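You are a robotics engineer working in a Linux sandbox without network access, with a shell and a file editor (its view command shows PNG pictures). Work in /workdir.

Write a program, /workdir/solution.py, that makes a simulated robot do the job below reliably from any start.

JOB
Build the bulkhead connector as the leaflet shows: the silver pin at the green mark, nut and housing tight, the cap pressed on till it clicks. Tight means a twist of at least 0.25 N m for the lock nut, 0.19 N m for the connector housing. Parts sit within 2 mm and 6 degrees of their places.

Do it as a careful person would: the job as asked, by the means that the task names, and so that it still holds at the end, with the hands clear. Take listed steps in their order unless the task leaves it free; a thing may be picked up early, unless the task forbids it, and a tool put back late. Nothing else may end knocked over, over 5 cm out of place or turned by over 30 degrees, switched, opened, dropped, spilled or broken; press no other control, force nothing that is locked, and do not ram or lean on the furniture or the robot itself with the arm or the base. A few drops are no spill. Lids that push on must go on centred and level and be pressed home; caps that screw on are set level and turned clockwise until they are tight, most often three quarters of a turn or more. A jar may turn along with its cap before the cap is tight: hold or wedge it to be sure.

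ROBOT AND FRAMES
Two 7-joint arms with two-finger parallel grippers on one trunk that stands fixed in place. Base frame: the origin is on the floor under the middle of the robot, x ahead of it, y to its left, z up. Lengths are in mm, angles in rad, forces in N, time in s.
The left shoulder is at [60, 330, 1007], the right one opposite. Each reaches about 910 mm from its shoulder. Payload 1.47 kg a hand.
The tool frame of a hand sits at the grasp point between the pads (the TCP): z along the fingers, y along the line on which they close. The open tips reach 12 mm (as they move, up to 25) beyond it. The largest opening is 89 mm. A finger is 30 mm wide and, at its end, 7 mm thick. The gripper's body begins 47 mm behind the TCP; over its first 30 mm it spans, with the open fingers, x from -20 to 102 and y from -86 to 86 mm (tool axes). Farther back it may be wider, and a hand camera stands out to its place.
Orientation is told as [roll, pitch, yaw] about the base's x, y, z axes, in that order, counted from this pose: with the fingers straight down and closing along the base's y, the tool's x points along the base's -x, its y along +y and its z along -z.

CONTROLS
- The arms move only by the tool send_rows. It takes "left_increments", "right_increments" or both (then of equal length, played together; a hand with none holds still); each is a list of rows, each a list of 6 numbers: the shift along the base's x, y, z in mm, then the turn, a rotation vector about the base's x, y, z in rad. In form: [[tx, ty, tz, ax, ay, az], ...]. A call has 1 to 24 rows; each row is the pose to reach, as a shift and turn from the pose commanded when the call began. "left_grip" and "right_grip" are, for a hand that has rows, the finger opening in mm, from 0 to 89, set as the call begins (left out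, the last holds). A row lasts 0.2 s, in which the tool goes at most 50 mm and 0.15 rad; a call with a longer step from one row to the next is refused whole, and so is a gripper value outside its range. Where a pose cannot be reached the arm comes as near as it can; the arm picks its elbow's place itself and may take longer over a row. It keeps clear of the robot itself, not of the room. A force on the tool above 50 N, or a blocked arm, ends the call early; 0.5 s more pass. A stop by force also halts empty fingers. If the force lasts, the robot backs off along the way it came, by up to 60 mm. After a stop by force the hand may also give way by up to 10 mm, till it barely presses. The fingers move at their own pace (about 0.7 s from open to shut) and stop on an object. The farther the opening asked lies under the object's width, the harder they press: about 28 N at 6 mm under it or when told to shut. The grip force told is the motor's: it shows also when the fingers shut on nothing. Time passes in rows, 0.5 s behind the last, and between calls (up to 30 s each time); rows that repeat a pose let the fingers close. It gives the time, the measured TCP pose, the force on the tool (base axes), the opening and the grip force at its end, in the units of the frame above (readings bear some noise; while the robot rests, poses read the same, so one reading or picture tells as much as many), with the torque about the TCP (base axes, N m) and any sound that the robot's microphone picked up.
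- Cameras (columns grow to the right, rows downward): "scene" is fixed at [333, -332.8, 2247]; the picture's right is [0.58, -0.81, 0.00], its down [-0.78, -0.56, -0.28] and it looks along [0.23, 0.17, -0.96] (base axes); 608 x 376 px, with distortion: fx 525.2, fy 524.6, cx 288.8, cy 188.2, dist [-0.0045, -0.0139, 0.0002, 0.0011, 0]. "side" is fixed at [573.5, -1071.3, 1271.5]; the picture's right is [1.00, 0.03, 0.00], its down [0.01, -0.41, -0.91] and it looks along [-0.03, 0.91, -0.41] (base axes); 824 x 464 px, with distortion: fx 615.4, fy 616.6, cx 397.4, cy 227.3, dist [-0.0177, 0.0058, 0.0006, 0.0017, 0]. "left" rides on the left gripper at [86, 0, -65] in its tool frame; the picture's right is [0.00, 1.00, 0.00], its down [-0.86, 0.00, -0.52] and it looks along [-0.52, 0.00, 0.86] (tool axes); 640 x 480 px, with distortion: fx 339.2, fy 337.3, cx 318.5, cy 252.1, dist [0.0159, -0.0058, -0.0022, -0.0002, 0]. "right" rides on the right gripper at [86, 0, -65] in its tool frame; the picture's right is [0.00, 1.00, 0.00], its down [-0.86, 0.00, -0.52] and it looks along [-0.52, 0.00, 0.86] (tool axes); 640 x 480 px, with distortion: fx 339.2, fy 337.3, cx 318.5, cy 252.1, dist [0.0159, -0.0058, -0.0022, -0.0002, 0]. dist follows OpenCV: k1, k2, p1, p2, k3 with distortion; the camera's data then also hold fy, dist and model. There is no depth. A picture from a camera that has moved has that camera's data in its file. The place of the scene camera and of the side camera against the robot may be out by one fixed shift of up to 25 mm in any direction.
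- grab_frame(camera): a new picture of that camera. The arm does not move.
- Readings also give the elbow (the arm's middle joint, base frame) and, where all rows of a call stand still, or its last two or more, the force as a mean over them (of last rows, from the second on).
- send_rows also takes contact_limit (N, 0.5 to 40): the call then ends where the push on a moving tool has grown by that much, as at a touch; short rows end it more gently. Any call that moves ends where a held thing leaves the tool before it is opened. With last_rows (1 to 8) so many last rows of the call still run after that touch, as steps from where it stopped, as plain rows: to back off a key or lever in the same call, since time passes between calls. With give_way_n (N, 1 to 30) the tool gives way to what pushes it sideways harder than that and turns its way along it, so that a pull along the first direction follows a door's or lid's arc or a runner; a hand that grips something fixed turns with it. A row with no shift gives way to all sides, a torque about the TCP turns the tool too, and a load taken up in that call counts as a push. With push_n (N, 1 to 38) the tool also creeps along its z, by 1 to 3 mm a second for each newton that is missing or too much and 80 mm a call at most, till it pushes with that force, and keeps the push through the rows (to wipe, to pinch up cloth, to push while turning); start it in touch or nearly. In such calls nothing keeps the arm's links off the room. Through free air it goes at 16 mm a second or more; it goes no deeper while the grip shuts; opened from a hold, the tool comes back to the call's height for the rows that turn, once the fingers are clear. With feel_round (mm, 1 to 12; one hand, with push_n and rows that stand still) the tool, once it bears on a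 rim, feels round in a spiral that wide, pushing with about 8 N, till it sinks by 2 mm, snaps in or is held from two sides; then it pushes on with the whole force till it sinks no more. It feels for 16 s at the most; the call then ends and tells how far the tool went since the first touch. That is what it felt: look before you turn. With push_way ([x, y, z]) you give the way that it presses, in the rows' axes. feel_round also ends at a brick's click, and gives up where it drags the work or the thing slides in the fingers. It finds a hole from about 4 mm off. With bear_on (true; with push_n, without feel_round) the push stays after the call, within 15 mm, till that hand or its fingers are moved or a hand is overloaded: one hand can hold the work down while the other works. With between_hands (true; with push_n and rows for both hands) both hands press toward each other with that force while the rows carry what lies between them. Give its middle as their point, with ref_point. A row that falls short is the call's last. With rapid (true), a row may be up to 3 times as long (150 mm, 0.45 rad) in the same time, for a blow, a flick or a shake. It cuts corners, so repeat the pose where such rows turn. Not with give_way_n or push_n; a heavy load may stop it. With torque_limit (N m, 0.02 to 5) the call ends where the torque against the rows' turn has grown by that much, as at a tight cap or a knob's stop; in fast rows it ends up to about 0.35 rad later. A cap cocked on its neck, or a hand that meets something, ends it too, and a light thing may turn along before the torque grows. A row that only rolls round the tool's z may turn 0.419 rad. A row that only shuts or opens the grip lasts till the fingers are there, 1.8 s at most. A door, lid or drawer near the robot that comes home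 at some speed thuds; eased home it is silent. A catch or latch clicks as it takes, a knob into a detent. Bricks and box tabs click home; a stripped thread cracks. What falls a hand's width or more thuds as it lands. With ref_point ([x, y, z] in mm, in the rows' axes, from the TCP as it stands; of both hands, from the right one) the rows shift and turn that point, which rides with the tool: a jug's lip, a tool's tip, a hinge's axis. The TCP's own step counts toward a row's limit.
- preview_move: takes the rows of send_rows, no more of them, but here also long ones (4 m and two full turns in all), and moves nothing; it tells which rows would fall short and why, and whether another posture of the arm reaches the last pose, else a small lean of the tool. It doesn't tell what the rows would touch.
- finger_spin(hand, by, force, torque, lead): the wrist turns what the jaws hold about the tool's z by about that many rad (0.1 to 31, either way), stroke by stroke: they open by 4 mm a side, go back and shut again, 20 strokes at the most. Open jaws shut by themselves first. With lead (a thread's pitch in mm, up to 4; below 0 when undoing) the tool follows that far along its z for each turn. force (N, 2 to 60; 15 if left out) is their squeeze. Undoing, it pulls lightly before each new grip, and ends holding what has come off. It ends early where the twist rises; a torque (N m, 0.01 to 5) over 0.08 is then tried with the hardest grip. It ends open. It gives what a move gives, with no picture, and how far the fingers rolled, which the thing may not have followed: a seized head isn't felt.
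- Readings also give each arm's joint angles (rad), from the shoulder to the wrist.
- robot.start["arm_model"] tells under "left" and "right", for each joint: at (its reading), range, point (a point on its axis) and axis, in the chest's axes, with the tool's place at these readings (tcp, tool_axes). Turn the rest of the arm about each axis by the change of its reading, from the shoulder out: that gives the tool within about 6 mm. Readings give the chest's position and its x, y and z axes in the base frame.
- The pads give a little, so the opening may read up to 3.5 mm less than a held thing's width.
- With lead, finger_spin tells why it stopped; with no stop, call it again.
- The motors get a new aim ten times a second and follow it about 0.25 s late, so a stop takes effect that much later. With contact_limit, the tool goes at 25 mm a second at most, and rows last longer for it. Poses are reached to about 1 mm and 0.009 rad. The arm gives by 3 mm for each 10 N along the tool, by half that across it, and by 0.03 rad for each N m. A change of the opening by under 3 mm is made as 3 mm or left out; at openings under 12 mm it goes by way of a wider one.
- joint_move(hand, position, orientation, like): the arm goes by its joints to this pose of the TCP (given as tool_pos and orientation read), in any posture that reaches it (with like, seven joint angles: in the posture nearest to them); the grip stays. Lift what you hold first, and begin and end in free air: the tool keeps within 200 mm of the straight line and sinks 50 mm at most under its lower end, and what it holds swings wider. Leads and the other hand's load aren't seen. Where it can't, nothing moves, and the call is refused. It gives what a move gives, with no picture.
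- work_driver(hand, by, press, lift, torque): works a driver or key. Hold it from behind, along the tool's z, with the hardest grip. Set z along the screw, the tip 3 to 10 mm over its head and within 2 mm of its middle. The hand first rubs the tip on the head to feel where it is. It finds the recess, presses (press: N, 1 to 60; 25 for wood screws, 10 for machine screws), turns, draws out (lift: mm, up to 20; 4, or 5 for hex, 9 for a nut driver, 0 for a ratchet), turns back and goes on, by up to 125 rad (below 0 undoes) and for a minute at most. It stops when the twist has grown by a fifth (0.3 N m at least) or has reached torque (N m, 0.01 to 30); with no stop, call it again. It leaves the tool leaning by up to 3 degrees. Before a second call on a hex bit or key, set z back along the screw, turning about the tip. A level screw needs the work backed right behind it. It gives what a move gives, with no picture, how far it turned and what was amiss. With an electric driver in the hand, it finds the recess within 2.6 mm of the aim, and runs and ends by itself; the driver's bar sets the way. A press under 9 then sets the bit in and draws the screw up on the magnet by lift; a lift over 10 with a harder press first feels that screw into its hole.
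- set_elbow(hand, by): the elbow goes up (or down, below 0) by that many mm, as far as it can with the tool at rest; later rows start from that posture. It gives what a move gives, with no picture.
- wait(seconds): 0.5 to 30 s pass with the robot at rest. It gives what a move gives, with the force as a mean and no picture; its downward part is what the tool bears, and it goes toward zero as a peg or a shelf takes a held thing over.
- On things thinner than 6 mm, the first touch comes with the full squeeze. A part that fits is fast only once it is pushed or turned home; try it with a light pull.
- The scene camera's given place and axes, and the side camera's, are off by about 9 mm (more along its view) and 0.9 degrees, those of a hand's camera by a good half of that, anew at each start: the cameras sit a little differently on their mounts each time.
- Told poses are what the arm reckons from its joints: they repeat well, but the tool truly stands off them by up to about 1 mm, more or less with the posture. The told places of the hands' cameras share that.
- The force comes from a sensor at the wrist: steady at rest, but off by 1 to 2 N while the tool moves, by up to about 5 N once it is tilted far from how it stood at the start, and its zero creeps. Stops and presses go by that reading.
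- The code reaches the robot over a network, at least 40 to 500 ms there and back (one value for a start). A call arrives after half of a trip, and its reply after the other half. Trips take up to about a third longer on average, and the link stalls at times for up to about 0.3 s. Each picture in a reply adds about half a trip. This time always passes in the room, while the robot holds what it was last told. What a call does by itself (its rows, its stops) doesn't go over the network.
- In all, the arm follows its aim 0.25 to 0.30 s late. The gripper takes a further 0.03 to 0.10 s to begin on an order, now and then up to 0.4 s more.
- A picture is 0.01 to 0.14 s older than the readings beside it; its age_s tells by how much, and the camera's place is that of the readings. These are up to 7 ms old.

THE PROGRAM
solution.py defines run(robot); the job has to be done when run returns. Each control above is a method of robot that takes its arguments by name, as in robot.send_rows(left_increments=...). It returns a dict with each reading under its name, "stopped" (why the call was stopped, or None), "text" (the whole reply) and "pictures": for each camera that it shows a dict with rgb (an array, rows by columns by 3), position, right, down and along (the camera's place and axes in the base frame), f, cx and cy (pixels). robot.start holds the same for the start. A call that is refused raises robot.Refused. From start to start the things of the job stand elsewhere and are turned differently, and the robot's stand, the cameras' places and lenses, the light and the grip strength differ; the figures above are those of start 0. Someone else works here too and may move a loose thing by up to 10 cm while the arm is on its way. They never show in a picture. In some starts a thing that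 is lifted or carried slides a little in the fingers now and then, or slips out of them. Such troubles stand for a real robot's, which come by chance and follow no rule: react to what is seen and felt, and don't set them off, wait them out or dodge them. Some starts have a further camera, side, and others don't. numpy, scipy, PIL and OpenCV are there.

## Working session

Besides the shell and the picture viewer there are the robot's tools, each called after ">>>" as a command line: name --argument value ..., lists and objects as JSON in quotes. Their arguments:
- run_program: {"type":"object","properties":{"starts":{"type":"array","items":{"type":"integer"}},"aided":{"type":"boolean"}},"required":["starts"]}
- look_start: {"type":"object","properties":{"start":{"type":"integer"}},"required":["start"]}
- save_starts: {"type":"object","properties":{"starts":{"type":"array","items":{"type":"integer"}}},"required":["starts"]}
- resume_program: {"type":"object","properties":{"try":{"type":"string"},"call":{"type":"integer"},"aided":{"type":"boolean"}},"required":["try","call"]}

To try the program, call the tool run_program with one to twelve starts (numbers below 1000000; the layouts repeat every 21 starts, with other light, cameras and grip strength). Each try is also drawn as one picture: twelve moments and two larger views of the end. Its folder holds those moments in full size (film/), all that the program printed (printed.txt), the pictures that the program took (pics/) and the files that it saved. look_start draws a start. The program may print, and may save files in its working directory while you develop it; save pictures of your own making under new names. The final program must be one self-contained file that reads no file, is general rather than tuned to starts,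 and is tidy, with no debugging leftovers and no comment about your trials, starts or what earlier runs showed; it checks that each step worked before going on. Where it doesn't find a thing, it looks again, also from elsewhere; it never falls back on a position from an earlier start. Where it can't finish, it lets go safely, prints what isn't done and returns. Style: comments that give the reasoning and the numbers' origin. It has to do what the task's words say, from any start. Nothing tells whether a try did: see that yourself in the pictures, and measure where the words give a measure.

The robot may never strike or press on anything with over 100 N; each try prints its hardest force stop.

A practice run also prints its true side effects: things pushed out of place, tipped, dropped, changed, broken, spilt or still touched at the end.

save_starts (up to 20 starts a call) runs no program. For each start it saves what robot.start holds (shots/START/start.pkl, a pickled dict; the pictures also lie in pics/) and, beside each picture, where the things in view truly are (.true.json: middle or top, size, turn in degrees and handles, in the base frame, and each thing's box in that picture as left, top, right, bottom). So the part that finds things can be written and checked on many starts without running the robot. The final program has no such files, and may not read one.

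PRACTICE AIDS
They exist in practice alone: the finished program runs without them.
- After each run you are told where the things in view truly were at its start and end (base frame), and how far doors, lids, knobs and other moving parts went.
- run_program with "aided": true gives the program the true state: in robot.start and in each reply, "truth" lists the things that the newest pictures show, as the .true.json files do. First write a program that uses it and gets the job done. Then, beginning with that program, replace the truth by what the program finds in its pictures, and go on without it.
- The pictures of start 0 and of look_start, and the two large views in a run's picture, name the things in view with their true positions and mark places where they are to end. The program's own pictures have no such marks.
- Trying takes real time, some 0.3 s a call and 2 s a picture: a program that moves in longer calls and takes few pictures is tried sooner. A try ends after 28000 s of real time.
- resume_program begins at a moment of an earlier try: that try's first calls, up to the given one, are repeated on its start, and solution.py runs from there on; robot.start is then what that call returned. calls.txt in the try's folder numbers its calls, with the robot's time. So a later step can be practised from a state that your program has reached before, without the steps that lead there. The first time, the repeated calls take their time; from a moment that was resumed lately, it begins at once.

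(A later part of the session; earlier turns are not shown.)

```bash
cd /workdir; ls; ls src dev; wc -l src/*; cat runs/022_start3/log.txt | head -150
```

```text
__pycache__
dev
pics
runs
shots
solution.py
src
start0
dev:
build.sh
cal0.pkl
collect1.py
ex1.py
ex10.py
ex11.py
ex12.py
ex13.py
ex14.py
ex15.py
ex2.py
ex3.py
ex4.py
ex5.py
ex6.py
ex7.py
ex8.py
ex9.py
lib0.py
mont.py
mount_r0.npy
off.py
pk.py
sub.py
t1.py
t2.py
t3.py
truth.py
vis0.py
vm.py
z_debug.py

src:
a_base.py
b_view.py
c_fit.py
d_things.py
e_find.py
f_arm.py
g_plan.py
h_bench.py
i_job.py
j_run.py
  139 src/a_base.py
   81 src/b_view.py
  141 src/c_fit.py
   89 src/d_things.py
  107 src/e_find.py
  118 src/f_arm.py
  101 src/g_plan.py
  195 src/h_bench.py
  303 src/i_job.py
   16 src/j_run.py
 1290 total
STEP survey call 0 cpu 1
  unwind left [480.2 400.4 999.5] [-0.04, -0.412, -0.141, 2.463, 0.012, 0.742, -0.185] 
  unwind right [ 480.1 -400.2 1000.2] [-0.044, -0.412, -0.138, 2.461, 0.017, 0.747, -0.195] 
  look v001_survey_look_at call 4
  look v002_survey_look_at call 6
  look v003_survey_look_at call 9
  look v004_survey_look_at call 11
  look v005_survey_look_at call 14
  look v006_survey_look_at call 16
  look v007_survey_look_at call 18
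  look v008_survey_look_at call 20
  look v009_survey_look_at call 22
  calib left [-6.1  6.4  9.7] [0.27, -0.31, 0.22] [665.6   0.4 739.2] yaw -0.0 tilt 0.0
  look v010_survey_look_at call 25
  look v011_survey_look_at call 27
  look v012_survey_look_at call 29
  look v013_survey_look_at call 31
  look v014_survey_look_at call 33
  calib right [ 0.5 -1.2 -3.1] [0.3, -0.1, 0.25] [665.9  -1.  739.5] yaw 0.1 tilt 0.0
STEP gasket call 33 cpu 14
 take gasket left h-35 lean 19 turn 6 gap 4 [665.4 170.6 754. ] yaw -0.0 tilt 0.0 spare 157
  look v015_gasket_take call 36
  resight [665.9 169.9 754. ] yaw 0.1 tilt 0.0 [0.84] err [ 0.9 -0.1  0. ] dyaw 0.0 truetilt 0
    l lower t98 n11 [683.5 190.8 782.9] e [ 0.9 -0.4  1.3] h-34 F [-0.3 -0.1  2. ] Mz -0.01 w 12.8 0.0 
    l grip t100 n1 [683.5 190.6 782.2] e [ 0.  -0.2 -0.7] h-34 F [-0.5 -1.   1. ] Mz -0.01 w 4.0 21.7 
  look v016_gasket_insert call 42
  inhand gasket moved [-2.  -0.4  0.7] [-2.1 -1.9  0.2] [0.43, 0.6] | before err [ 3.2 -0.9  0. ] dyaw 0.0 truetilt 3 | after err [ 1.2 -0.2  0.7] dyaw 0.0 truetilt 3
  anchor [665.6   0.5 739.2] yaw -0.1 tilt 0.0 | shell [-0.5 -0.1 -0. ] yaw 0.2 tilt 0.0 [([665.0, 0.0], -90.0)] [1.0, 0.85]
  look v017_gasket_insert call 44
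  inhand gasket moved [-0.   0.  -0.1] [-0.   0.2 -0.2] [0.55, 0.55] | before err [ 1.  -0.2  0.7] dyaw 0.0 truetilt 1 | after err [ 1.  -0.2  0.6] dyaw 0.0 truetilt 1
  anchor [665.7   0.4 738.9] yaw -0.1 tilt 0.0 | shell [-0.6 -0.1 -0. ] yaw 0.3 tilt 0.0 [([665.0, 0.0], -90.0)] [0.97, 1.0]
    l lower t109 n3 [683.1  20.4 813.6] e [ 0.4 -0.5  1.1] h-29 F [-0.4 -0.1  1.5] Mz 0.0 w 4.0 21.9 
    l grip t110 n1 [682.7  20.6 812.4] e [-0.4  0.2 -1.2] h-29 F [-0.2  0.  -0.3] Mz -0.01 w 14.0 0.0 
    l lower t124 n15 [665.8  -0.1 790.2] e [ 0.6 -0.4  3.5] h61 F [-1.9  0.9  4.1] Mz -0.03 w 54.4 1.2 
    l press t126 n8 [666.1  -0.2 789.7] e [ 0.3 -0.1 -0.5] h61 F [-2.8  1.4  9.3] Mz 0.0 w 55.2 3.5 
    l glide t127 n7 [666.1   0.7 811.7] e [  0.    0.9 -20. ] h62 F [-0.1  0.1 -0.4] Mz -0.01 w 54.0 0.0 ['stopped in row 4 (left hand): the held thing left the tool; the commanded pose is now the measured one']
  press gasket (10, 90) above 1.0
    l lower t140 n15 [665.7  -0.2 790.6] e [ 0.5 -0.5  3.9] h-29 F [-0.4  0.3  0.8] Mz -0.02 w 54.0 0.0 ['stopped in row 15 (left hand): F']
    l press t142 n8 [665.7  -0.7 789.8] e [ 0.  -0.5 -0.8] h-29 F [-3.7  2.2 10.4] Mz -0.1 w 55.2 2.6 
    l glide t143 n7 [665.7   0.6 811.2] e [  0.    1.3 -20.6] h-28 F [-0.1  0.3 -0.2] Mz -0.01 w 54.0 0.0 ['stopped in row 4 (left hand): the held thing left the tool; the commanded pose is now the measured one']
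  press gasket (10, 0) above 1.1
STEP nut call 60 cpu 15
 take lock nut left h-59 lean 19 turn 30 gap 7 [561.4 253.9 740. ] yaw 4.9 tilt 0.0 spare 264
  look v018_nut_take call 63
  resight [562.5 252.6 740. ] yaw 11.5 tilt 0.0 [0.82] err [ 0.5 -0.4 -0.5] dyaw 0.0 truetilt 0
    l lower t152 n6 [562.3 253.  766.3] e [ 0.   0.1 -0.2] h-59 F [ 0.   0.1 -0.2] Mz -0.01 w 70.8 0.2 
    l grip t154 n1 [562.2 253.1 766.5] e [-0.1  0.1  0.2] h-59 F [ 0.1  0.1 -0.3] Mz 0.0 w 57.6 23.3 
  look v019_nut_insert call 69
  inhand lock nut moved [-0.3 -0.  -0.8] [ 0. -0.  0.] [0.71, 0.49] | before err [0.9 0.  0.2] dyaw 0.0 truetilt 0 | after err [ 0.7  0.1 -0.6] dyaw 0.0 truetilt 0
  anchor [665.7   0.4 738.8] yaw -0.1 tilt 0.0 | shell [-0.4 -0.3 -0. ] yaw -0.2 tilt 0.0 [([665.0, 0.0], -90.0)] [1.0, 0.86]
    l lower t163 n8 [665.5  -0.  802.5] e [ 0.5 -0.2  1.9] h-29 F [-0.9  0.2  1.8] Mz 0.0 w 57.6 23.1 
    l grip t164 n1 [665.    0.3 800.4] e [-0.5  0.3 -2.1] h-29 F [-0.1  0.2 -0.2] Mz -0.01 w 67.2 0.1 
  look v020_nut_look_at call 75
  anchor [665.3   0.6 738.9] yaw -0.1 tilt 0.0 | shell [-0.1 -0.3 -0. ] yaw -0.0 tilt 0.0 [([665.0, 0.0], -90.0)] [0.98, 0.95]
  inspect lock nut want 36 [ 0.3 -0.  35.8] yaw -0.0 tilt 0.8 [0.85] err [ 0.5  0.2 -0.9] dyaw 0.0 truetilt 0
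    l lower t180 n5 [665.1   0.8 789.9] e [-0.1  0.5 -0.5] h91 F [-0.2  0.1  0. ] Mz 0.0 w 70.8 0.1 
    l grip t181 n1 [665.1   0.8 790.3] e [0.  0.  0.4] h91 F [-0.4  0.1  0.7] Mz 0.0 w 57.2 24.3 
    l tighten t185 n39 [665.5   0.2 790. ] e [ 0.3 -0.1  0.8] h19 F [ 0.1  1.4 -0.1] Mz -0.01 w 57.2 24.1 ['stopped in row 14 (left hand): the torque grew by the amount asked; the commanded pose is now the measured one']
    l tighten t186 n3 [665.8   0.4 790. ] e [0.3 0.2 0. ] h17 F [ 0.   1.  -0.3] Mz 0.04 w 57.2 23.9 
    l tighten t187 n3 [665.8   0.5 789.9] e [ 0.   0.1 -0.1] h15 F [ 0.   0.5 -0.3] Mz 0.04 w 57.2 23.5 
    l tighten t189 n3 [665.8   0.5 789.9] e [0. 0. 0.] h13 F [-0.2  0.1 -0.3] Mz 0.05 w 57.2 24.0 
    l tighten t190 n3 [665.8   0.5 789.9] e [0. 0. 0.] h12 F [-0.3  0.1 -0.4] Mz 0.05 w 57.2 23.6 
    l tighten t191 n3 [665.8   0.5 789.9] e [0. 0. 0.] h10 F [-0.3  0.1 -0.4] Mz 0.05 w 57.2 24.2 
    l tighten t192 n3 [665.8   0.5 789.9] e [0. 0. 0.] h9 F [ 0.   0.  -0.2] Mz 0.07 w 57.2 24.1 
    l tighten t194 n3 [665.8   0.4 789.9] e [ 0.  -0.1  0. ] h7 F [-0.2  0.1 -0.2] Mz 0.07 w 57.2 24.2 
    l tighten t195 n3 [665.9   0.4 789.9] e [0.1 0.  0. ] h5 F [-0.1 -0.1 -0.2] Mz 0.07 w 57.2 24.0 
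    l tighten t196 n3 [665.9   0.4 789.9] e [0. 0. 0.] h3 F [-0.4 -0.3 -0.3] Mz 0.07 w 57.2 23.4 
    l tighten t197 n3 [665.9   0.4 789.9] e [0. 0. 0.] h2 F [-0.3 -0.2 -0.3] Mz 0.07 w 57.2 24.4 
    l tighten t199 n3 [665.9   0.4 789.9] e [0. 0. 0.] h0 F [-0.2 -0.1 -0.3] Mz 0.04 w 57.2 24.0 
    l tighten t200 n3 [665.9   0.3 789.9] e [ 0.  -0.1  0. ] h-2 F [ 0.   0.  -0.3] Mz 0.04 w 57.2 24.1 
    l tighten t201 n3 [665.9   0.3 789.8] e [ 0.   0.  -0.1] h-3 F [ 0.   0.3 -0.4] Mz 0.04 w 57.2 24.7 
    l tighten t202 n3 [665.9   0.3 789.8] e [0. 0. 0.] h-5 F [-0.1  0.2 -0.2] Mz 0.05 w 57.2 23.9 
    l tighten t204 n3 [665.9   0.3 789.8] e [0. 0. 0.] h-7 F [ 0.   0.1 -0.2] Mz 0.07 w 57.2 24.3 
    l tighten t205 n3 [665.9   0.2 789.8] e [ 0.  -0.1  0. ] h-9 F [-0.2  0.2 -0.3] Mz 0.09 w 57.2 24.0 
    l tighten t206 n3 [665.8   0.2 789.8] e [-0.1  0.   0. ] h-10 F [-0.1  0.1 -0.3] Mz 0.1 w 57.2 24.0 
    l tighten t207 n3 [665.8   0.2 789.8] e [0. 0. 0.] h-12 F [-0.1  0.2 -0.3] Mz 0.12 w 57.2 23.8 
    l tighten t209 n3 [665.8   0.2 789.8] e [0. 0. 0.] h-13 F [ 0.   0.1 -0.4] Mz 0.09 w 57.2 24.3 
    l tighten t210 n3 [665.8   0.2 789.8] e [0. 0. 0.] h-15 F [-0.1 -0.1 -0.4] Mz 0.11 w 57.2 24.6 
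    l grip t211 n1 [665.8   0.2 789.8] e [0. 0. 0.] h-15 F [-0.1  0.2 -0.4] Mz -0.01 w 70.8 0.0 
    l grip t218 n1 [665.4   0.4 790.6] e [-0.3 -0.1  0.3] h91 F [ 0.3 -0.1 -0.3] Mz 0.0 w 57.2 23.8 
    l tighten t223 n39 [665.5   0.3 790.1] e [ 0.3 -0.   0.9] h-6 F [-0.3  0.4 -0.4] Mz -0.05 w 57.2 23.9 ['stopped in row 19 (left hand): the torque grew by the amount asked; the commanded pose is now the measured one']
    l tighten t224 n3 [665.5   0.3 790.1] e [0. 0. 0.] h-8 F [-0.1  0.4 -0.4] Mz 0.05 w 57.2 23.8 
    l tighten t226 n3 [665.5   0.3 790.1] e [0. 0. 0.] h-9 F [ 0.1  0.3 -0.3] Mz 0.04 w 57.2 24.1 
    l tighten t227 n3 [665.5   0.3 790.1] e [0. 0. 0.] h-11 F [ 0.   0.3 -0.4] Mz 0.04 w 57.2 24.1 
    l tighten t228 n3 [665.5   0.3 790.1] e [0. 0. 0.] h-13 F [-0.2 -0.1 -0.4] Mz 0.05 w 57.2 24.3 
    l tighten t230 n3 [665.5   0.3 790.1] e [0. 0. 0.] h-15 F [-0.2 -0.2 -0.4] Mz 0.04 w 57.2 23.4 
    l tighten t231 n3 [665.5   0.3 790.1] e [0. 0. 0.] h-16 F [-0.1 -0.1 -0.4] Mz 0.06 w 57.2 24.5 
    l tighten t232 n3 [665.5   0.3 790.1] e [0. 0. 0.] h-18 F [ 0.   0.  -0.5] Mz 0.06 w 57.2 24.1 
    l tighten t233 n3 [665.5   0.3 790.1] e [0. 0. 0.] h-20 F [ 0.3  0.1 -0.5] Mz 0.05 w 57.2 23.2 
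    l tighten t234 n3 [665.5   0.3 790.1] e [0. 0. 0.] h-22 F [ 0.2  0.2 -0.4] Mz 0.05 w 57.2 23.8 
    l tighten t236 n3 [665.5   0.3 790.1] e [0. 0. 0.] h-23 F [ 0.1  0.  -0.4] Mz 0.04 w 57.2 23.8 
    l tighten t237 n3 [665.5   0.3 790. ] e [ 0.   0.  -0.1] h-25 F [ 0.  -0.2 -0.3] Mz 0.07 w 57.2 24.0 
    l tighten t238 n3 [665.5   0.3 790. ] e [0. 0. 0.] h-27 F [ 0.1 -0.1 -0.4] Mz 0.06 w 57.2 23.9 
    l tighten t240 n3 [665.5   0.3 790. ] e [0. 0. 0.] h-28 F [ 0.2 -0.1 -0.4] Mz 0.07 w 57.2 23.9 
    l tighten t241 n3 [665.5   0.3 790. ] e [0. 0. 0.] h-30 F [ 0.1  0.1 -0.3] Mz 0.07 w 57.2 24.2 
    l tighten t242 n3 [665.5   0.3 790. ] e [0. 0. 0.] h-32 F [-0.1  0.  -0.2] Mz 0.07 w 57.2 24.1 
    l tighten t243 n3 [665.5   0.3 790. ] e [0. 0. 0.] h-34 F [ 0.1 -0.3 -0.3] Mz 0.06 w 57.2 23.5 
    l tighten t244 n3 [665.5   0.3 790. ] e [0. 0. 0.] h-35 F [-0.1 -0.1 -0.3] Mz 0.03 w 57.2 23.8 
    l tighten t246 n3 [665.5   0.3 790. ] e [0. 0. 0.] h-37 F [ 0.   0.1 -0.3] Mz 0.04 w 57.2 23.6 
    l tighten t247 n3 [665.5   0.3 790. ] e [0. 0. 0.] h-39 F [ 0.1  0.3 -0.3] Mz 0.05 w 57.2 23.7 
    l tighten t248 n3 [665.5   0.3 790. ] e [0. 0. 0.] h-40 F [-0.1  0.2 -0.3] Mz 0.05 w 57.2 23.9 
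    l grip t249 n1 [665.5   0.3 790. ] e [0. 0. 0.] h-41 F [ 0.   0.  -0.4] Mz 0.0 w 71.2 0.1 
    l grip t258 n1 [665.3   0.5 790.7] e [0.2 0.2 0.3] h91 F [0.6 0.4 0.1] Mz 0.0 w 57.2 24.6 
    l tighten t264 n39 [665.4   0.3 790. ] e [ 0.2 -0.   0.8] h-24 F [-0.3  0.2 -0.2] Mz -0.02 w 57.2 24.2 ['stopped in row 21 (left hand): the torque grew by the amount asked; the commanded pose is now the measured one']
    l tighten t265 n3 [665.5   0.3 790. ] e [0.1 0.  0. ] h-25 F [ 0.1 -0.1 -0.4] Mz 0.06 w 57.2 24.1 
    l tighten t267 n3 [665.5   0.3 790. ] e [0. 0. 0.] h-27 F [ 0.   0.  -0.4] Mz 0.07 w 57.2 23.9 
    l tighten t268 n3 [665.5   0.3 790. ] e [0. 0. 0.] h-29 F [ 0.  -0.1 -0.4] Mz 0.08 w 57.2 24.1 
    l tighten t269 n3 [665.5   0.3 790. ] e [0. 0. 0.] h-30 F [-0.1 -0.2 -0.5] Mz 0.06 w 57.2 23.5 
    l tighten t270 n3 [665.5   0.3 790. ] e [0. 0. 0.] h-32 F [-0.1 -0.2 -0.3] Mz 0.08 w 57.2 23.4 
    l tighten t272 n3 [665.5   0.3 790. ] e [0. 0. 0.] h-34 F [ 0.1  0.  -0.4] Mz 0.08 w 57.2 24.1 
    l tighten t273 n3 [665.5   0.3 790. ] e [0. 0. 0.] h-35 F [ 0.2  0.3 -0.3] Mz 0.09 w 57.2 23.6 
    l tighten t274 n3 [665.5   0.3 790. ] e [0. 0. 0.] h-37 F [ 0.2  0.3 -0.3] Mz 0.08 w 57.2 24.4 
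    l tighten t275 n3 [665.5   0.3 790. ] e [0. 0. 0.] h-39 F [ 0.   0.1 -0.4] Mz 0.09 w 57.2 24.0 
    l tighten t277 n3 [665.5   0.3 790. ] e [0. 0. 0.] h-40 F [ 0.   0.  -0.6] Mz 0.09 w 57.2 24.1 
    l tighten t278 n3 [665.5   0.3 790. ] e [0. 0. 0.] h-42 F [ 0.   0.  -0.4] Mz 0.05 w 57.2 23.8 
    l tighten t279 n3 [665.5   0.3 790. ] e [0. 0. 0.] h-44 F [ 0.1  0.2 -0.4] Mz 0.05 w 57.2 23.5 
    l tighten t280 n3 [665.5   0.3 789.9] e [ 0.   0.  -0.1] h-46 F [ 0.   0.2 -0.5] Mz 0.05 w 57.2 24.1 
    l tighten t282 n3 [665.5   0.3 789.9] e [0. 0. 0.] h-47 F [-0.3 -0.1 -0.4] Mz 0.06 w 57.2 24.2 
    l tighten t283 n3 [665.5   0.3 789.9] e [0. 0. 0.] h-49 F [ 0.  -0.2 -0.5] Mz 0.08 w 57.2 24.4 
    l tighten t284 n3 [665.5   0.3 789.9] e [0. 0. 0.] h-51 F [ 0.  -0.2 -0.5] Mz 0.09 w 57.2 23.7 
    l tighten t285 n3 [665.5   0.3 789.9] e [0. 0. 0.] h-52 F [ 0.1  0.  -0.3] Mz 0.11 w 57.2 23.8 
    l tighten t287 n3 [665.5   0.3 789.9] e [0. 0. 0.] h-54 F [ 0.1  0.2 -0.4] Mz 0.13 w 57.2 23.7 
    l tighten t288 n3 [665.5   0.3 789.9] e [0. 0. 0.] h-56 F [ 0.1  0.1 -0.3] Mz 0.13 w 57.2 24.0 
    l tighten t289 n3 [665.5   0.3 790. ] e [0.  0.  0.1] h-58 F [ 0.1  0.  -0.4] Mz 0.1 w 57.2 23.6 
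    l grip t290 n1 [665.5   0.3 789.9] e [ 0.   0.  -0.1] h-58 F [ 0.   0.1 -0.3] Mz -0.01 w 70.8 0.2 
    l grip t300 n1 [665.2   0.1 790.7] e [0.3 0.1 0.3] h91 F [0.6 0.3 0.2] Mz 0.0 w 57.2 23.9 
    l tighten t308 n39 [665.2   0.6 790. ] e [0.  0.3 0.8] h-74 F [1.1 0.4 0.5] Mz -0.07 w 57.2 23.7 ['stopped in row 9 (left hand): the torque grew by the amount asked; the commanded pose is now the measured one']
    l tighten t309 n3 [665.1   0.4 790. ] e [-0.1 -0.2  0. ] h-75 F [ 0.1 -0.1 -0.1] Mz 0.04 w 57.2 24.0 
    l tighten t310 n3 [665.3   0.6 790. ] e [0.2 0.2 0. ] h-77 F [ 0.2  0.  -0.3] Mz 0.06 w 57.2 23.9 
    l tighten t312 n3 [665.3   0.6 790. ] e [0. 0. 0.] h-79 F [ 0.1  0.  -0.5] Mz 0.03 w 57.2 23.9 
    l tighten t313 n3 [665.3   0.6 790. ] e [0. 0. 0.] h-80 F [ 0.1 -0.1 -0.3] Mz 0.03 w 57.2 23.7 
    l tighten t314 n3 [665.3   0.6 790. ] e [0. 0. 0.] h-82 F [ 0.1  0.1 -0.4] Mz 0.04 w 57.2 24.7 
    l tighten t315 n3 [665.3   0.6 789.9] e [ 0.   0.  -0.1] h-84 F [ 0.3  0.2 -0.3] Mz 0.04 w 57.2 23.8 
    l tighten t317 n3 [665.3   0.6 789.9] e [0. 0. 0.] h-85 F [ 0.2  0.3 -0.4] Mz 0.05 w 57.2 24.2 
    l tighten t318 n3 [665.3   0.6 789.9] e [0. 0. 0.] h-87 F [ 0.2  0.2 -0.2] Mz 0.07 w 57.2 23.4 
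    l tighten t319 n3 [665.3   0.6 789.9] e [0. 0. 0.] h-89 F [ 0.2  0.2 -0.2] Mz 0.07 w 57.2 23.5 
    l tighten t320 n3 [665.3   0.6 789.9] e [0. 0. 0.] h-91 F [ 0.1  0.2 -0.3] Mz 0.07 w 57.2 23.6 
    l tighten t322 n3 [665.3   0.6 789.9] e [0. 0. 0.] h-92 F [ 0.4  0.1 -0.4] Mz 0.06 w 57.2 24.4 
    l tighten t323 n3 [665.3   0.6 789.9] e [0. 0. 0.] h-94 F [ 0.2  0.3 -0.2] Mz 0.09 w 57.2 23.9 
    l tighten t324 n3 [665.3   0.6 789.9] e [0. 0. 0.] h-96 F [ 0.1  0.2 -0.3] Mz 0.1 w 57.2 23.8 
    l tighten t326 n3 [665.3   0.6 789.9] e [0. 0. 0.] h-97 F [ 0.2  0.  -0.4] Mz 0.08 w 57.2 23.7 
    l tighten t327 n3 [665.3   0.6 789.9] e [0. 0. 0.] h-99 F [ 0.  -0.1 -0.2] Mz 0.08 w 57.2 24.0 
    l tighten t328 n3 [665.3   0.6 789.9] e [0. 0. 0.] h-101 F [ 0.1  0.  -0.3] Mz 0.09 w 57.2 24.1 
    l tighten t329 n3 [665.3   0.6 789.9] e [0. 0. 0.] h-102 F [ 0.1  0.2 -0.3] Mz 0.07 w 57.2 24.0 
    l tighten t330 n3 [665.3   0.6 789.8] e [ 0.   0.  -0.1] h-104 F [ 0.2  0.5 -0.3] Mz 0.08 w 57.2 23.7 
    l tighten t332 n3 [665.3   0.6 789.8] e [0. 0. 0.] h-106 F [ 0.   0.3 -0.4] Mz 0.08 w 57.2 24.3 
    l tighten t333 n3 [665.3   0.6 789.8] e [0. 0. 0.] h-107 F [ 0.1  0.2 -0.4] Mz 0.07 w 57.2 23.8 
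    l grip t334 n1 [665.3   0.6 789.8] e [0. 0. 0.] h-108 F [ 0.   0.2 -0.3] Mz 0.0 w 70.8 0.1 
    l grip t345 n1 [665.3   0.5 790.7] e [0.2 0.1 0.3] h91 F [0.4 0.4 0.3] Mz -0.01 w 57.6 23.8 
    l tighten t352 n39 [665.5   0.2 789.9] e [ 0.3 -0.1  0.7] h-36 F [ 0.5  0.7 -0.4] Mz -0.05 w 57.6 23.9 ['stopped in row 3 (left hand): the torque grew by the amount asked; the commanded pose is now the measured one']
```

```bash
cd /workdir; cat src/a_base.py src/b_view.py src/c_fit.py src/d_things.py
```

```text
import copy
import functools
import itertools
from dataclasses import dataclass, field, replace

import cv2
import numpy as np
from scipy import ndimage
from scipy.optimize import least_squares
from scipy.spatial.transform import Rotation

# ---------------------------------------------------------------------------------------------
# Geometry helpers. Lengths are in mm; headings, leans and yaws are in degrees.
# ---------------------------------------------------------------------------------------------

UP = np.array([0.0, 0.0, 1.0])


def rot(vector):
    return Rotation.from_rotvec(vector).as_matrix()


def rotvec(matrix):
    return Rotation.from_matrix(matrix).as_rotvec()


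def spin(angle):
    """The turn by so many degrees about the vertical."""
    cos, sin = np.cos(np.radians(angle)), np.sin(np.radians(angle))
    return np.array([[cos, -sin, 0], [sin, cos, 0], [0, 0, 1]])


def level(heading):
    """The horizontal unit vector that points to this heading."""
    return spin(heading)[:, 0]


def heading_of(vector):
    return np.degrees(np.arctan2(vector[1], vector[0]))


def wrap(angle, period=360.0):
    return (angle + period / 2) % period - period / 2


def unit(vectors):
    return vectors / (np.linalg.norm(vectors, axis=-1, keepdims=True) + 1e-12)


def span(low, high, step):
    """Evenly spaced values from low to high, both included, at most a step apart."""
    return np.linspace(low, high, int(np.ceil((high - low) / step - 1e-9)) + 1)


def lattice(xs, ys, zs):
    return np.array(list(itertools.product(xs, ys, zs)), float)


@dataclass
class Pose:
    """A place and the axes (columns) of a thing; a @ b is b given in a's frame."""
    at: np.ndarray
    axes: np.ndarray = field(default_factory=lambda: np.eye(3))

    def __matmul__(self, other):
        return Pose(self.apply(other.at), self.axes @ other.axes)

    def apply(self, points):
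        return np.asarray(points, float) @ self.axes.T + self.at

    def inverse(self):
        return Pose(-self.at @ self.axes, self.axes.T)

    def shifted(self, by):
        return Pose(self.at + by, self.axes)

    def toward(self, other, share):
        """Part of the way to another pose; the yaw never passes 180, where the wrist has its stop."""
        mine, theirs = spin(-self.yaw) @ self.axes, spin(-other.yaw) @ other.axes
        axes = spin(self.yaw + share * (other.yaw - self.yaw)) @ rot(share * rotvec(theirs @ mine.T)) @ mine
        return Pose(self.at + share * (other.at - self.at), axes)

    def distance_to(self, other):
        return np.linalg.norm(other.at - self.at)

    def angle_to(self, other):
        return np.degrees(np.linalg.norm(rotvec(other.axes @ self.axes.T)))

    @property
    def yaw(self):
        return heading_of(self.axes[:, 0])

    @property
    def tilt(self):
        return np.degrees(np.arccos(np.clip(self.axes[2, 2], -1, 1)))


# ---------------------------------------------------------------------------------------------
# The hand
# ---------------------------------------------------------------------------------------------

WIDE_OPEN = 89.0
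PAD = 15.0  # half the width of a finger
# The hand camera in the tool frame (right, down, along), as the robot's description gives it.
CAMERA = Pose(np.array([86.0, 0.0, -65.0]), rot([0, -0.543, 0]) @ spin(90))
# A finger's thickness and half width at some distances behind its tip, read off the hand
# camera's pictures; the last row is the knuckle, which makes the stated 86 mm when wide open.
FINGER = np.array([[0, 7, 15], [14, 7, 15], [15, 13, 15], [36, 15, 16], [60, 41, 20]], float)


def hand_axes(heading, lean):
    """Tool axes with the camera toward the heading and the fingers leaning that way."""
    cos, sin = np.cos(np.radians(lean)), np.sin(np.radians(lean))
    return spin(heading) @ np.array([[cos, 0, sin], [0, -1, 0], [sin, 0, -cos]])


def tip_reach(opening):
    """How far the tips stand out beyond the TCP: they swing on 55 mm links from 12 to 25 mm."""
    return np.sqrt(55.0 ** 2 - (opening / 2 - 8.94) ** 2) - 30.04


def finger_points(opening, side, step=6.0):
    """Points on the edges and the outer face of one finger, in the tool frame."""
    points = []
    for back in span(0, FINGER[-1, 0], step):
        thick, half = (np.interp(back, FINGER[:, 0], FINGER[:, k]) for k in (1, 2))
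        points.append(lattice(span(-half, half, step), side * (opening / 2 + span(0, thick, 8)),
                              [tip_reach(opening) - back]))
    return np.vstack(points)


@functools.lru_cache(maxsize=None)
def hand_points(opening):
    """Points on fingers, knuckles, camera and wrist, in the tool frame."""
    knuckle = max(opening / 2 + 41, 60)
    wrist = [48 * level(a) - z * UP for a in range(0, 360, 15) for z in span(80, 260, 15)]
    return np.vstack([finger_points(opening, 1), finger_points(opening, -1),
                      lattice([-20, 0, 20], span(-knuckle, knuckle, 10), [-47, -62, -77]),
                      lattice(span(20, 102, 10), span(-30, 30, 10), [-47, -90]), wrist])


# ---------------------------------------------------------------------------------------------
# Pictures
# ---------------------------------------------------------------------------------------------

MAT = np.array([80.0, 115.0, 160.0])  # every picture is rescaled so that the mat has this colour


class View:
    """A hand camera's picture, with the pose of the tool that took it."""

    def __init__(self, picture, arm):
        self.arm, self.tool, self.opening = arm, arm.tool, arm.opening
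        self.lens = np.array([[picture["f"], 0, picture["cx"]],
                              [0, picture.get("fy", picture["f"]), picture["cy"]], [0, 0, 1]])
        self.distortion = np.array(picture.get("dist", np.zeros(5)), float)
        rgb = np.asarray(picture["rgb"], np.float32)
        red, green, blue = np.moveaxis(cv2.blur(rgb, (5, 5))[::4, ::4], 2, 0)
        bluish = (blue > 1.3 * red) & (blue > 1.1 * green) & (green > 1.1 * red) & (blue > 50)
        mat = np.median(rgb[::4, ::4][bluish], axis=0) if bluish.mean() > 0.03 else MAT
        self.rgb = rgb * (MAT / mat).astype(np.float32)
        self.size = np.array(rgb.shape[1::-1])
        self.free = self._not_fingers()

    @property
    def camera(self):
        return self.tool @ self.arm.mount

    def _not_fingers(self):
        free = np.ones(self.rgb.shape[:2], np.uint8)
        for side in (1, -1):
            points = finger_points(self.opening, side)
            backs = tip_reach(self.opening) - points[:, 2]
            for back in range(0, 60, 6):
                self._blank(free, self.tool.apply(points[np.abs(backs - back - 3) < 4]))
        return cv2.erode(free, np.ones((3, 3), np.uint8))

    def _blank(self, free, points):
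        cv2.fillConvexPoly(free, cv2.convexHull(np.round(self.project(points)).astype(np.int32)), 0)

    def without(self, *clouds):
        """The same picture, leaving out what these clouds of points hide."""
        view = copy.copy(self)
        view.free = self.free.copy()
        for points in clouds:
            self._blank(view.free, points)
        return view

    def project(self, points):
        camera = self.camera
        local = (points - camera.at) @ camera.axes
        depth = np.maximum(local[..., 2], 1.0)
        x, y = local[..., 0] / depth, local[..., 1] / depth
        k1, k2, p1, p2, k3 = self.distortion
        r2 = np.minimum(x * x + y * y, 2.5)  # the lens model only holds inside the picture
        bulge = 1 + r2 * (k1 + r2 * (k2 + r2 * k3))
        xd = x * bulge + 2 * p1 * x * y + p2 * (r2 + 2 * x * x)
        yd = y * bulge + p1 * (r2 + 2 * y * y) + 2 * p2 * x * y
        return np.stack([xd, yd], -1) * np.diag(self.lens)[:2] + self.lens[:2, 2]

    def inside(self, pixels, margin=3):
        return np.all((pixels > margin) & (pixels < self.size - 1 - margin), axis=-1)

    def sample(self, image, pixels):
        """The image's values at these pixels, interpolated."""
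        rows = np.clip(pixels, -9, 9999).reshape(-1, pixels.shape[-2], 2).astype(np.float32)
        values = cv2.remap(image, rows, None, cv2.INTER_LINEAR, borderMode=cv2.BORDER_REPLICATE)
        return values.reshape(pixels.shape[:-1] + image.shape[2:])

    def shows(self, points):
        """Which points lie in the picture and clear of the fingers."""
        pixels = self.project(points)
        return self.inside(pixels) & (self.sample(self.free, pixels) > 0)

    def colours(self, points):
        return self.sample(self.rgb, self.project(points))

    def shade(self, weights, blur):
        """The picture as one weighted sum of red, green and blue."""
        return cv2.GaussianBlur(self.rgb @ np.array(weights, np.float32), (0, 0), blur)


# ---------------------------------------------------------------------------------------------
# Fitting known shapes to pictures
# ---------------------------------------------------------------------------------------------
# An edge is an array with one row per sample: its place, the direction across the edge (from
# the side where the shape's shade is high to the side where it is low) and the direction along it.

def circle(radius, height, inward=False, centre=(0, 0)):
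    count = max(12, int(2.5 * radius))
    out = np.array([level(a) for a in np.arange(count) * 360 / count])
    return np.hstack([np.r_[centre, height] + radius * out, -out if inward else out, np.cross(UP, out)])


def line(start, end, across, step=2.5):
    start, end = np.array(start, float), np.array(end, float)
    return np.array([np.r_[start + share * (end - start), across, unit(end - start)]
                     for share in span(0, 1, step / np.linalg.norm(end - start))])


def rectangle(half_x, half_y, height, inward=False, corner=6.0):
    """Four sides without their rounded corners."""
    sides = []
    for heading, out, half in zip((0, 90, 180, 270), [half_x, half_y] * 2, [half_y, half_x] * 2):
        middle, reach = out * level(heading) + height * UP, (half - corner) * level(heading + 90)
        sides.append(line(middle - reach, middle + reach, level(heading + 180 * inward)))
    return np.vstack(sides)


@dataclass
class Shape:
    """How a thing looks, in its own frame."""
    shade: tuple  # weights of red, green and blue that make it stand out
    contrast: float  # the usual fall of that shade across its edges
    marks: list = ()  # edges on its upper faces
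    tubes: list = ()  # (inner radius, outer radius, low, high): these give its silhouette
    flat: float = np.inf  # a key flat cuts it off this far toward -y

    def edges(self, eye):
        """The edges that can be seen from this place."""
        found = [edge[~self._hidden(edge, eye, False)] for edge in self.marks]
        for inner, outer, low, high in self.tubes:
            rims = [circle(outer, z) for z in (low, high)]
            rims += [circle(inner, z, inward=True) for z in (low, high) if inner]
            if np.hypot(*eye[:2]) > outer:
                turn = np.degrees(np.arccos(outer / np.hypot(*eye[:2])))
                rims += [line(outer * out + low * UP, outer * out + high * UP, out)
                         for out in (level(heading_of(eye) + turn), level(heading_of(eye) - turn))]
            found += [edge[~self._hidden(edge, eye, True)] for edge in rims]
        found = np.vstack(found)
        return found[found[:, 1] > -self.flat]

    def _hidden(self, edge, eye, backed):
        """Where the thing itself lies in front of the edge's outer side or, if backed, behind it."""
        points = edge[:, :3] + 0.2 * edge[:, 3:6] + (0 if backed else 1.1) * UP  # marks may be sunk
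        hidden = np.zeros(len(points), bool)
        for inner, outer, low, high in self.tubes:
            share = (span(low, high, 0.5)[:, None] - points[:, 2]) / (eye[2] - points[:, 2] + 1e-9)
            radii = np.linalg.norm(points[:, :2] + share[..., None] * (eye - points)[:, :2], axis=-1)
            hidden |= np.any((radii > inner) & (radii < outer) & (backed | (share > 0)), axis=0)
        return hidden


def seen_edges(view, shape, pose):
    edges = shape.edges(pose.inverse().apply(view.camera.at))
    return edges[view.shows(pose.apply(edges[:, :3]))] if len(edges) else edges


def best_pose(view, shape, poses, width=1.2):
    """Of poses near the first, the one at which the shade falls across most of the edges."""
    edges = seen_edges(view, shape, poses[0])
    if len(edges) < 10:
        return poses[0]
    image = view.shade(shape.shade, 1.0)
    ats, axes = np.array([p.at for p in poses]), np.array([p.axes for p in poses])
    high, low = (view.sample(image, view.project(
        ats[:, None] + (edges[:, :3] + side * width * edges[:, 3:6]) @ axes.transpose(0, 2, 1)))
        for side in (-1, 1))
    return poses[np.argmax(np.tanh((high - low) / shape.contrast).mean(axis=1))]


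class Trace:
    """Where a shape's edges really run in one picture, sought within reach pixels of a pose."""

    def __init__(self, view, shape, pose, reach):
        edges = seen_edges(view, shape, pose)
        self.view, self.expected = view, len(edges)
        if not len(edges):
            self.points, self.pixels, self.normals = np.zeros((0, 3)), np.zeros((0, 2)), np.zeros((0, 2))
            return
        pixels, across, along = (view.project(pose.apply(edges[:, :3] + nudge))
                                 for nudge in (0, 0.1 * edges[:, 3:6], 0.1 * edges[:, 6:]))
        normals = unit(along - pixels)[:, ::-1] * [1, -1]
        normals *= np.sign(np.sum(normals * (across - pixels), axis=1, keepdims=True))
        steps = span(-reach - 2, reach + 2, 0.25)
        profile = view.sample(view.shade(shape.shade, 0.7), pixels[:, None] + steps[:, None] * normals[:, None])
        fall, steps = profile[:, :-8] - profile[:, 8:], steps[4:-4]
        peak = np.argmax(fall, axis=1)
        height = fall.max(axis=1)
        weight = np.maximum(fall - 0.6 * height[:, None], 0) * (np.abs(steps - steps[peak, None]) < 1.6)
        offset = weight @ steps / (weight.sum(axis=1) + 1e-9)
        good = (height > 0.25 * shape.contrast) & (np.abs(steps[peak]) <= reach)
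        self.points, self.normals = edges[good, :3], normals[good]
        self.pixels = (pixels + offset[:, None] * normals)[good]

    def misses(self, pose):
        """How many pixels each traced point lies off the shape's edge at this pose."""
        return np.sum((self.view.project(pose.apply(self.points)) - self.pixels) * self.normals, axis=1)

    def support(self, pose):
        """The share of the expected edge points that the picture bears out."""
        return np.sum(np.abs(self.misses(pose)) < 1.0) / max(self.expected, 20)


def adjust(misses, slack, start):
    """The values, each held near zero by its slack, that make the misses (pixels) least."""
    slack = np.array(slack, float)

    def residuals(scaled):
        # Stray edges must not pull: a miss counts less and less beyond half a pixel.
        off = misses(scaled * slack) / 0.5
        return np.r_[np.sign(off) * np.sqrt(np.log1p(off ** 2)), scaled]

    return least_squares(residuals, start / slack, x_scale="jac", max_nfev=25).x * slack


def nudged(pose, change, frame=np.eye(3), pivot=np.zeros(3)):
    """The pose shifted (mm) and turned (degrees) about a point of its own, along a frame's axes."""
    axes = rot(frame @ np.radians(change[3:])) @ pose.axes
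    return Pose(pose.apply(pivot) + frame @ change[:3] - axes @ pivot, axes)


def fit(views, shape, pose, slack, frame=np.eye(3), pivot=np.zeros(3), reaches=(4, 2, 1.5)):
    """The pose refined on the pictures' edges, and its support."""
    start, change = pose, np.zeros(6)
    for reach in reaches:
        traces = [Trace(view, shape, pose, reach) for view in views]
        change = adjust(lambda values: np.concatenate(
            [trace.misses(nudged(start, values, frame, pivot)) for trace in traces]), slack, change)
        pose = nudged(start, change, frame, pivot)
    return pose, np.mean([trace.support(pose) for trace in traces])


# ---------------------------------------------------------------------------------------------
# The things of the job. Sizes and colours were measured in close pictures, heights by touch.
# A thing's frame has its origin in the middle of its underside.
# ---------------------------------------------------------------------------------------------

BENCH = 740.0
BENCH_X, BENCH_Y = (480, 1020), (-660, 620)  # the part of the bench that is searched
PITCH_CIRCLE = 12.4  # radius on which the six pins stand
KEY = -90.0  # heading of the green mark in the fixture's frame when the two key flats meet
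THREAD = 2.0  # pitch of the barrel's thread

# The fixture's frame has x pointing away from the barrel's key flat, which faces the robot.
PLATE = Shape((0, 0, 1), 80, [rectangle(44, 44, 23.6), rectangle(32.35, 32.35, 23.6, inward=True)])
FLANGE = Shape((0, 1, 0), 50, [circle(2.0, 24, True, corner[:2])
                               for corner in lattice([-25.8, 25.8], [-25.8, 25.8], [0])])
SLOTS = lattice([-20, 20], [-36, 0, 36], [4])  # where the pins' feet stand in the rack
RACK = Shape((1, 0, -0.3), 50, [rectangle(38, 54, 29)] + [circle(3.7, 29, True, slot[:2]) for slot in SLOTS])


def six_holes(radius, height):
    return [circle(radius, height, True, PITCH_CIRCLE * level(a)[:2]) for a in range(0, 360, 60)]


@dataclass(eq=False)
class Part:
    """A loose part. Heights are those of its underside above the bench."""
    name: str
    shape: Shape
    paint: tuple  # colour of its top face
    face: float  # a radius at which the top face shows that colour all round
    bite: float  # how far above its underside the fingers' lowest corner grips it
    mouth: float  # height at which it meets what it goes onto or into
    rest: float  # height at which it then comes to rest
    start: float = 0.0  # height at which it lies ready
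    period: float = 0.0  # it fits again when turned by this much; 0 if the turn does not matter
    floor: float = 0.0  # the fingers must stay above this height while they set it in
    pinch: float = 0.0  # thickness of its wall or shaft, if it is held by that
    squeeze: float = 7.0  # how far under its width the fingers are told to shut; 6 gives full force

    @property
    def radius(self):
        return max(tube[1] for tube in self.shape.tubes)

    @property
    def height(self):
        return max(tube[3] for tube in self.shape.tubes)

    @property
    def width(self):
        return self.pinch or 2 * self.radius

    def cloud(self):
        """Points all over its outside."""
        return np.vstack([circle(outer, z)[::3, :3] for _, outer, low, high in self.shape.tubes
                          for z in span(low, high, 15)])


def pin_shape(length):
    """The flat end of a pin and the cone on its collar mirror the ceiling light."""
    return Shape((0.5, 0.5, 0), 90, [circle(1.7, length)],
                 [(0, 2.75, 0, 47), (0, 4.3, 47, 49), (0, 2.75, 49, length - 1)])


GASKET = Part("gasket", Shape((-0.5, -0.5, 0), 60, [], [(25, 29.1, 0, 4)]),
              (32, 34, 38), 27, bite=-0.5, mouth=45, rest=24, start=14, floor=45.5, pinch=4)
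NUT = Part("lock nut", Shape((1, 0, -0.3), 35, [circle(25.3, 9, True)], [(0, 28.6, 0, 9)]),
           (108, 121, 138), 27, bite=1.5, mouth=45, rest=36)
LOWER = Part("lower insert", Shape((0, 1, 0), 80, six_holes(3.0, 30), [(0, 21.1, 0, 31)], flat=18.5),
             (218, 233, 236), 4, bite=18, mouth=45, rest=24, period=360, floor=46)
EARTH = Part("silver pin", pin_shape(86), (150, 160, 180), 0, bite=55, mouth=55, rest=7, floor=95, pinch=5.5)
PIN = Part("gold pin", pin_shape(83), (115, 92, 38), 0, bite=55, mouth=55, rest=7, floor=95, pinch=5.5)
SEAL = Part("seal disc", Shape((1, 0, -0.6), 100, six_holes(4.5, 9), [(0, 20.75, 0, 9)]),
            (205, 112, 45), 4, bite=1.5, mouth=93, rest=55, period=60, squeeze=4)
UPPER = Part("upper insert", Shape((-0.5, -0.5, 1), 60, six_holes(3.25, 14),
                                   [(0, 20.8, 0, 10), (0, 17.3, 10, 14)]),
             (47, 93, 212), 4, bite=1.5, mouth=93, rest=64, period=60)
HOUSING = Part("housing", Shape((0.5, 0.5, -0.7), 40, [circle(23.85, 60), circle(21.7, 60, True)],
                                [(0, 27.9, 0, 36), (0, 23.7, 36, 60)]),
               (92, 105, 76), 22.7, bite=15, mouth=93, rest=44)
RING = Part("coding ring", Shape((1, -1, 0), 90, [circle(24.15, 10, True)], [(0, 27.6, 0, 10)]),
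            (150, 49, 55), 25.8, bite=1.5, mouth=98, rest=74)
CAP = Part("cap", Shape((0.5, 0.5, -1), 120, [], [(0, 27.55, 0, 15)]),
           (210, 210, 62), 15, bite=2.5, mouth=98, rest=89)
LOOSE = (GASKET, NUT, LOWER, SEAL, UPPER, HOUSING, RING, CAP)
GREEN_MARK = (45, 170, 90)
WHITE_PLATE = (195, 203, 215)
GREY_RACK = (165, 175, 182)
```

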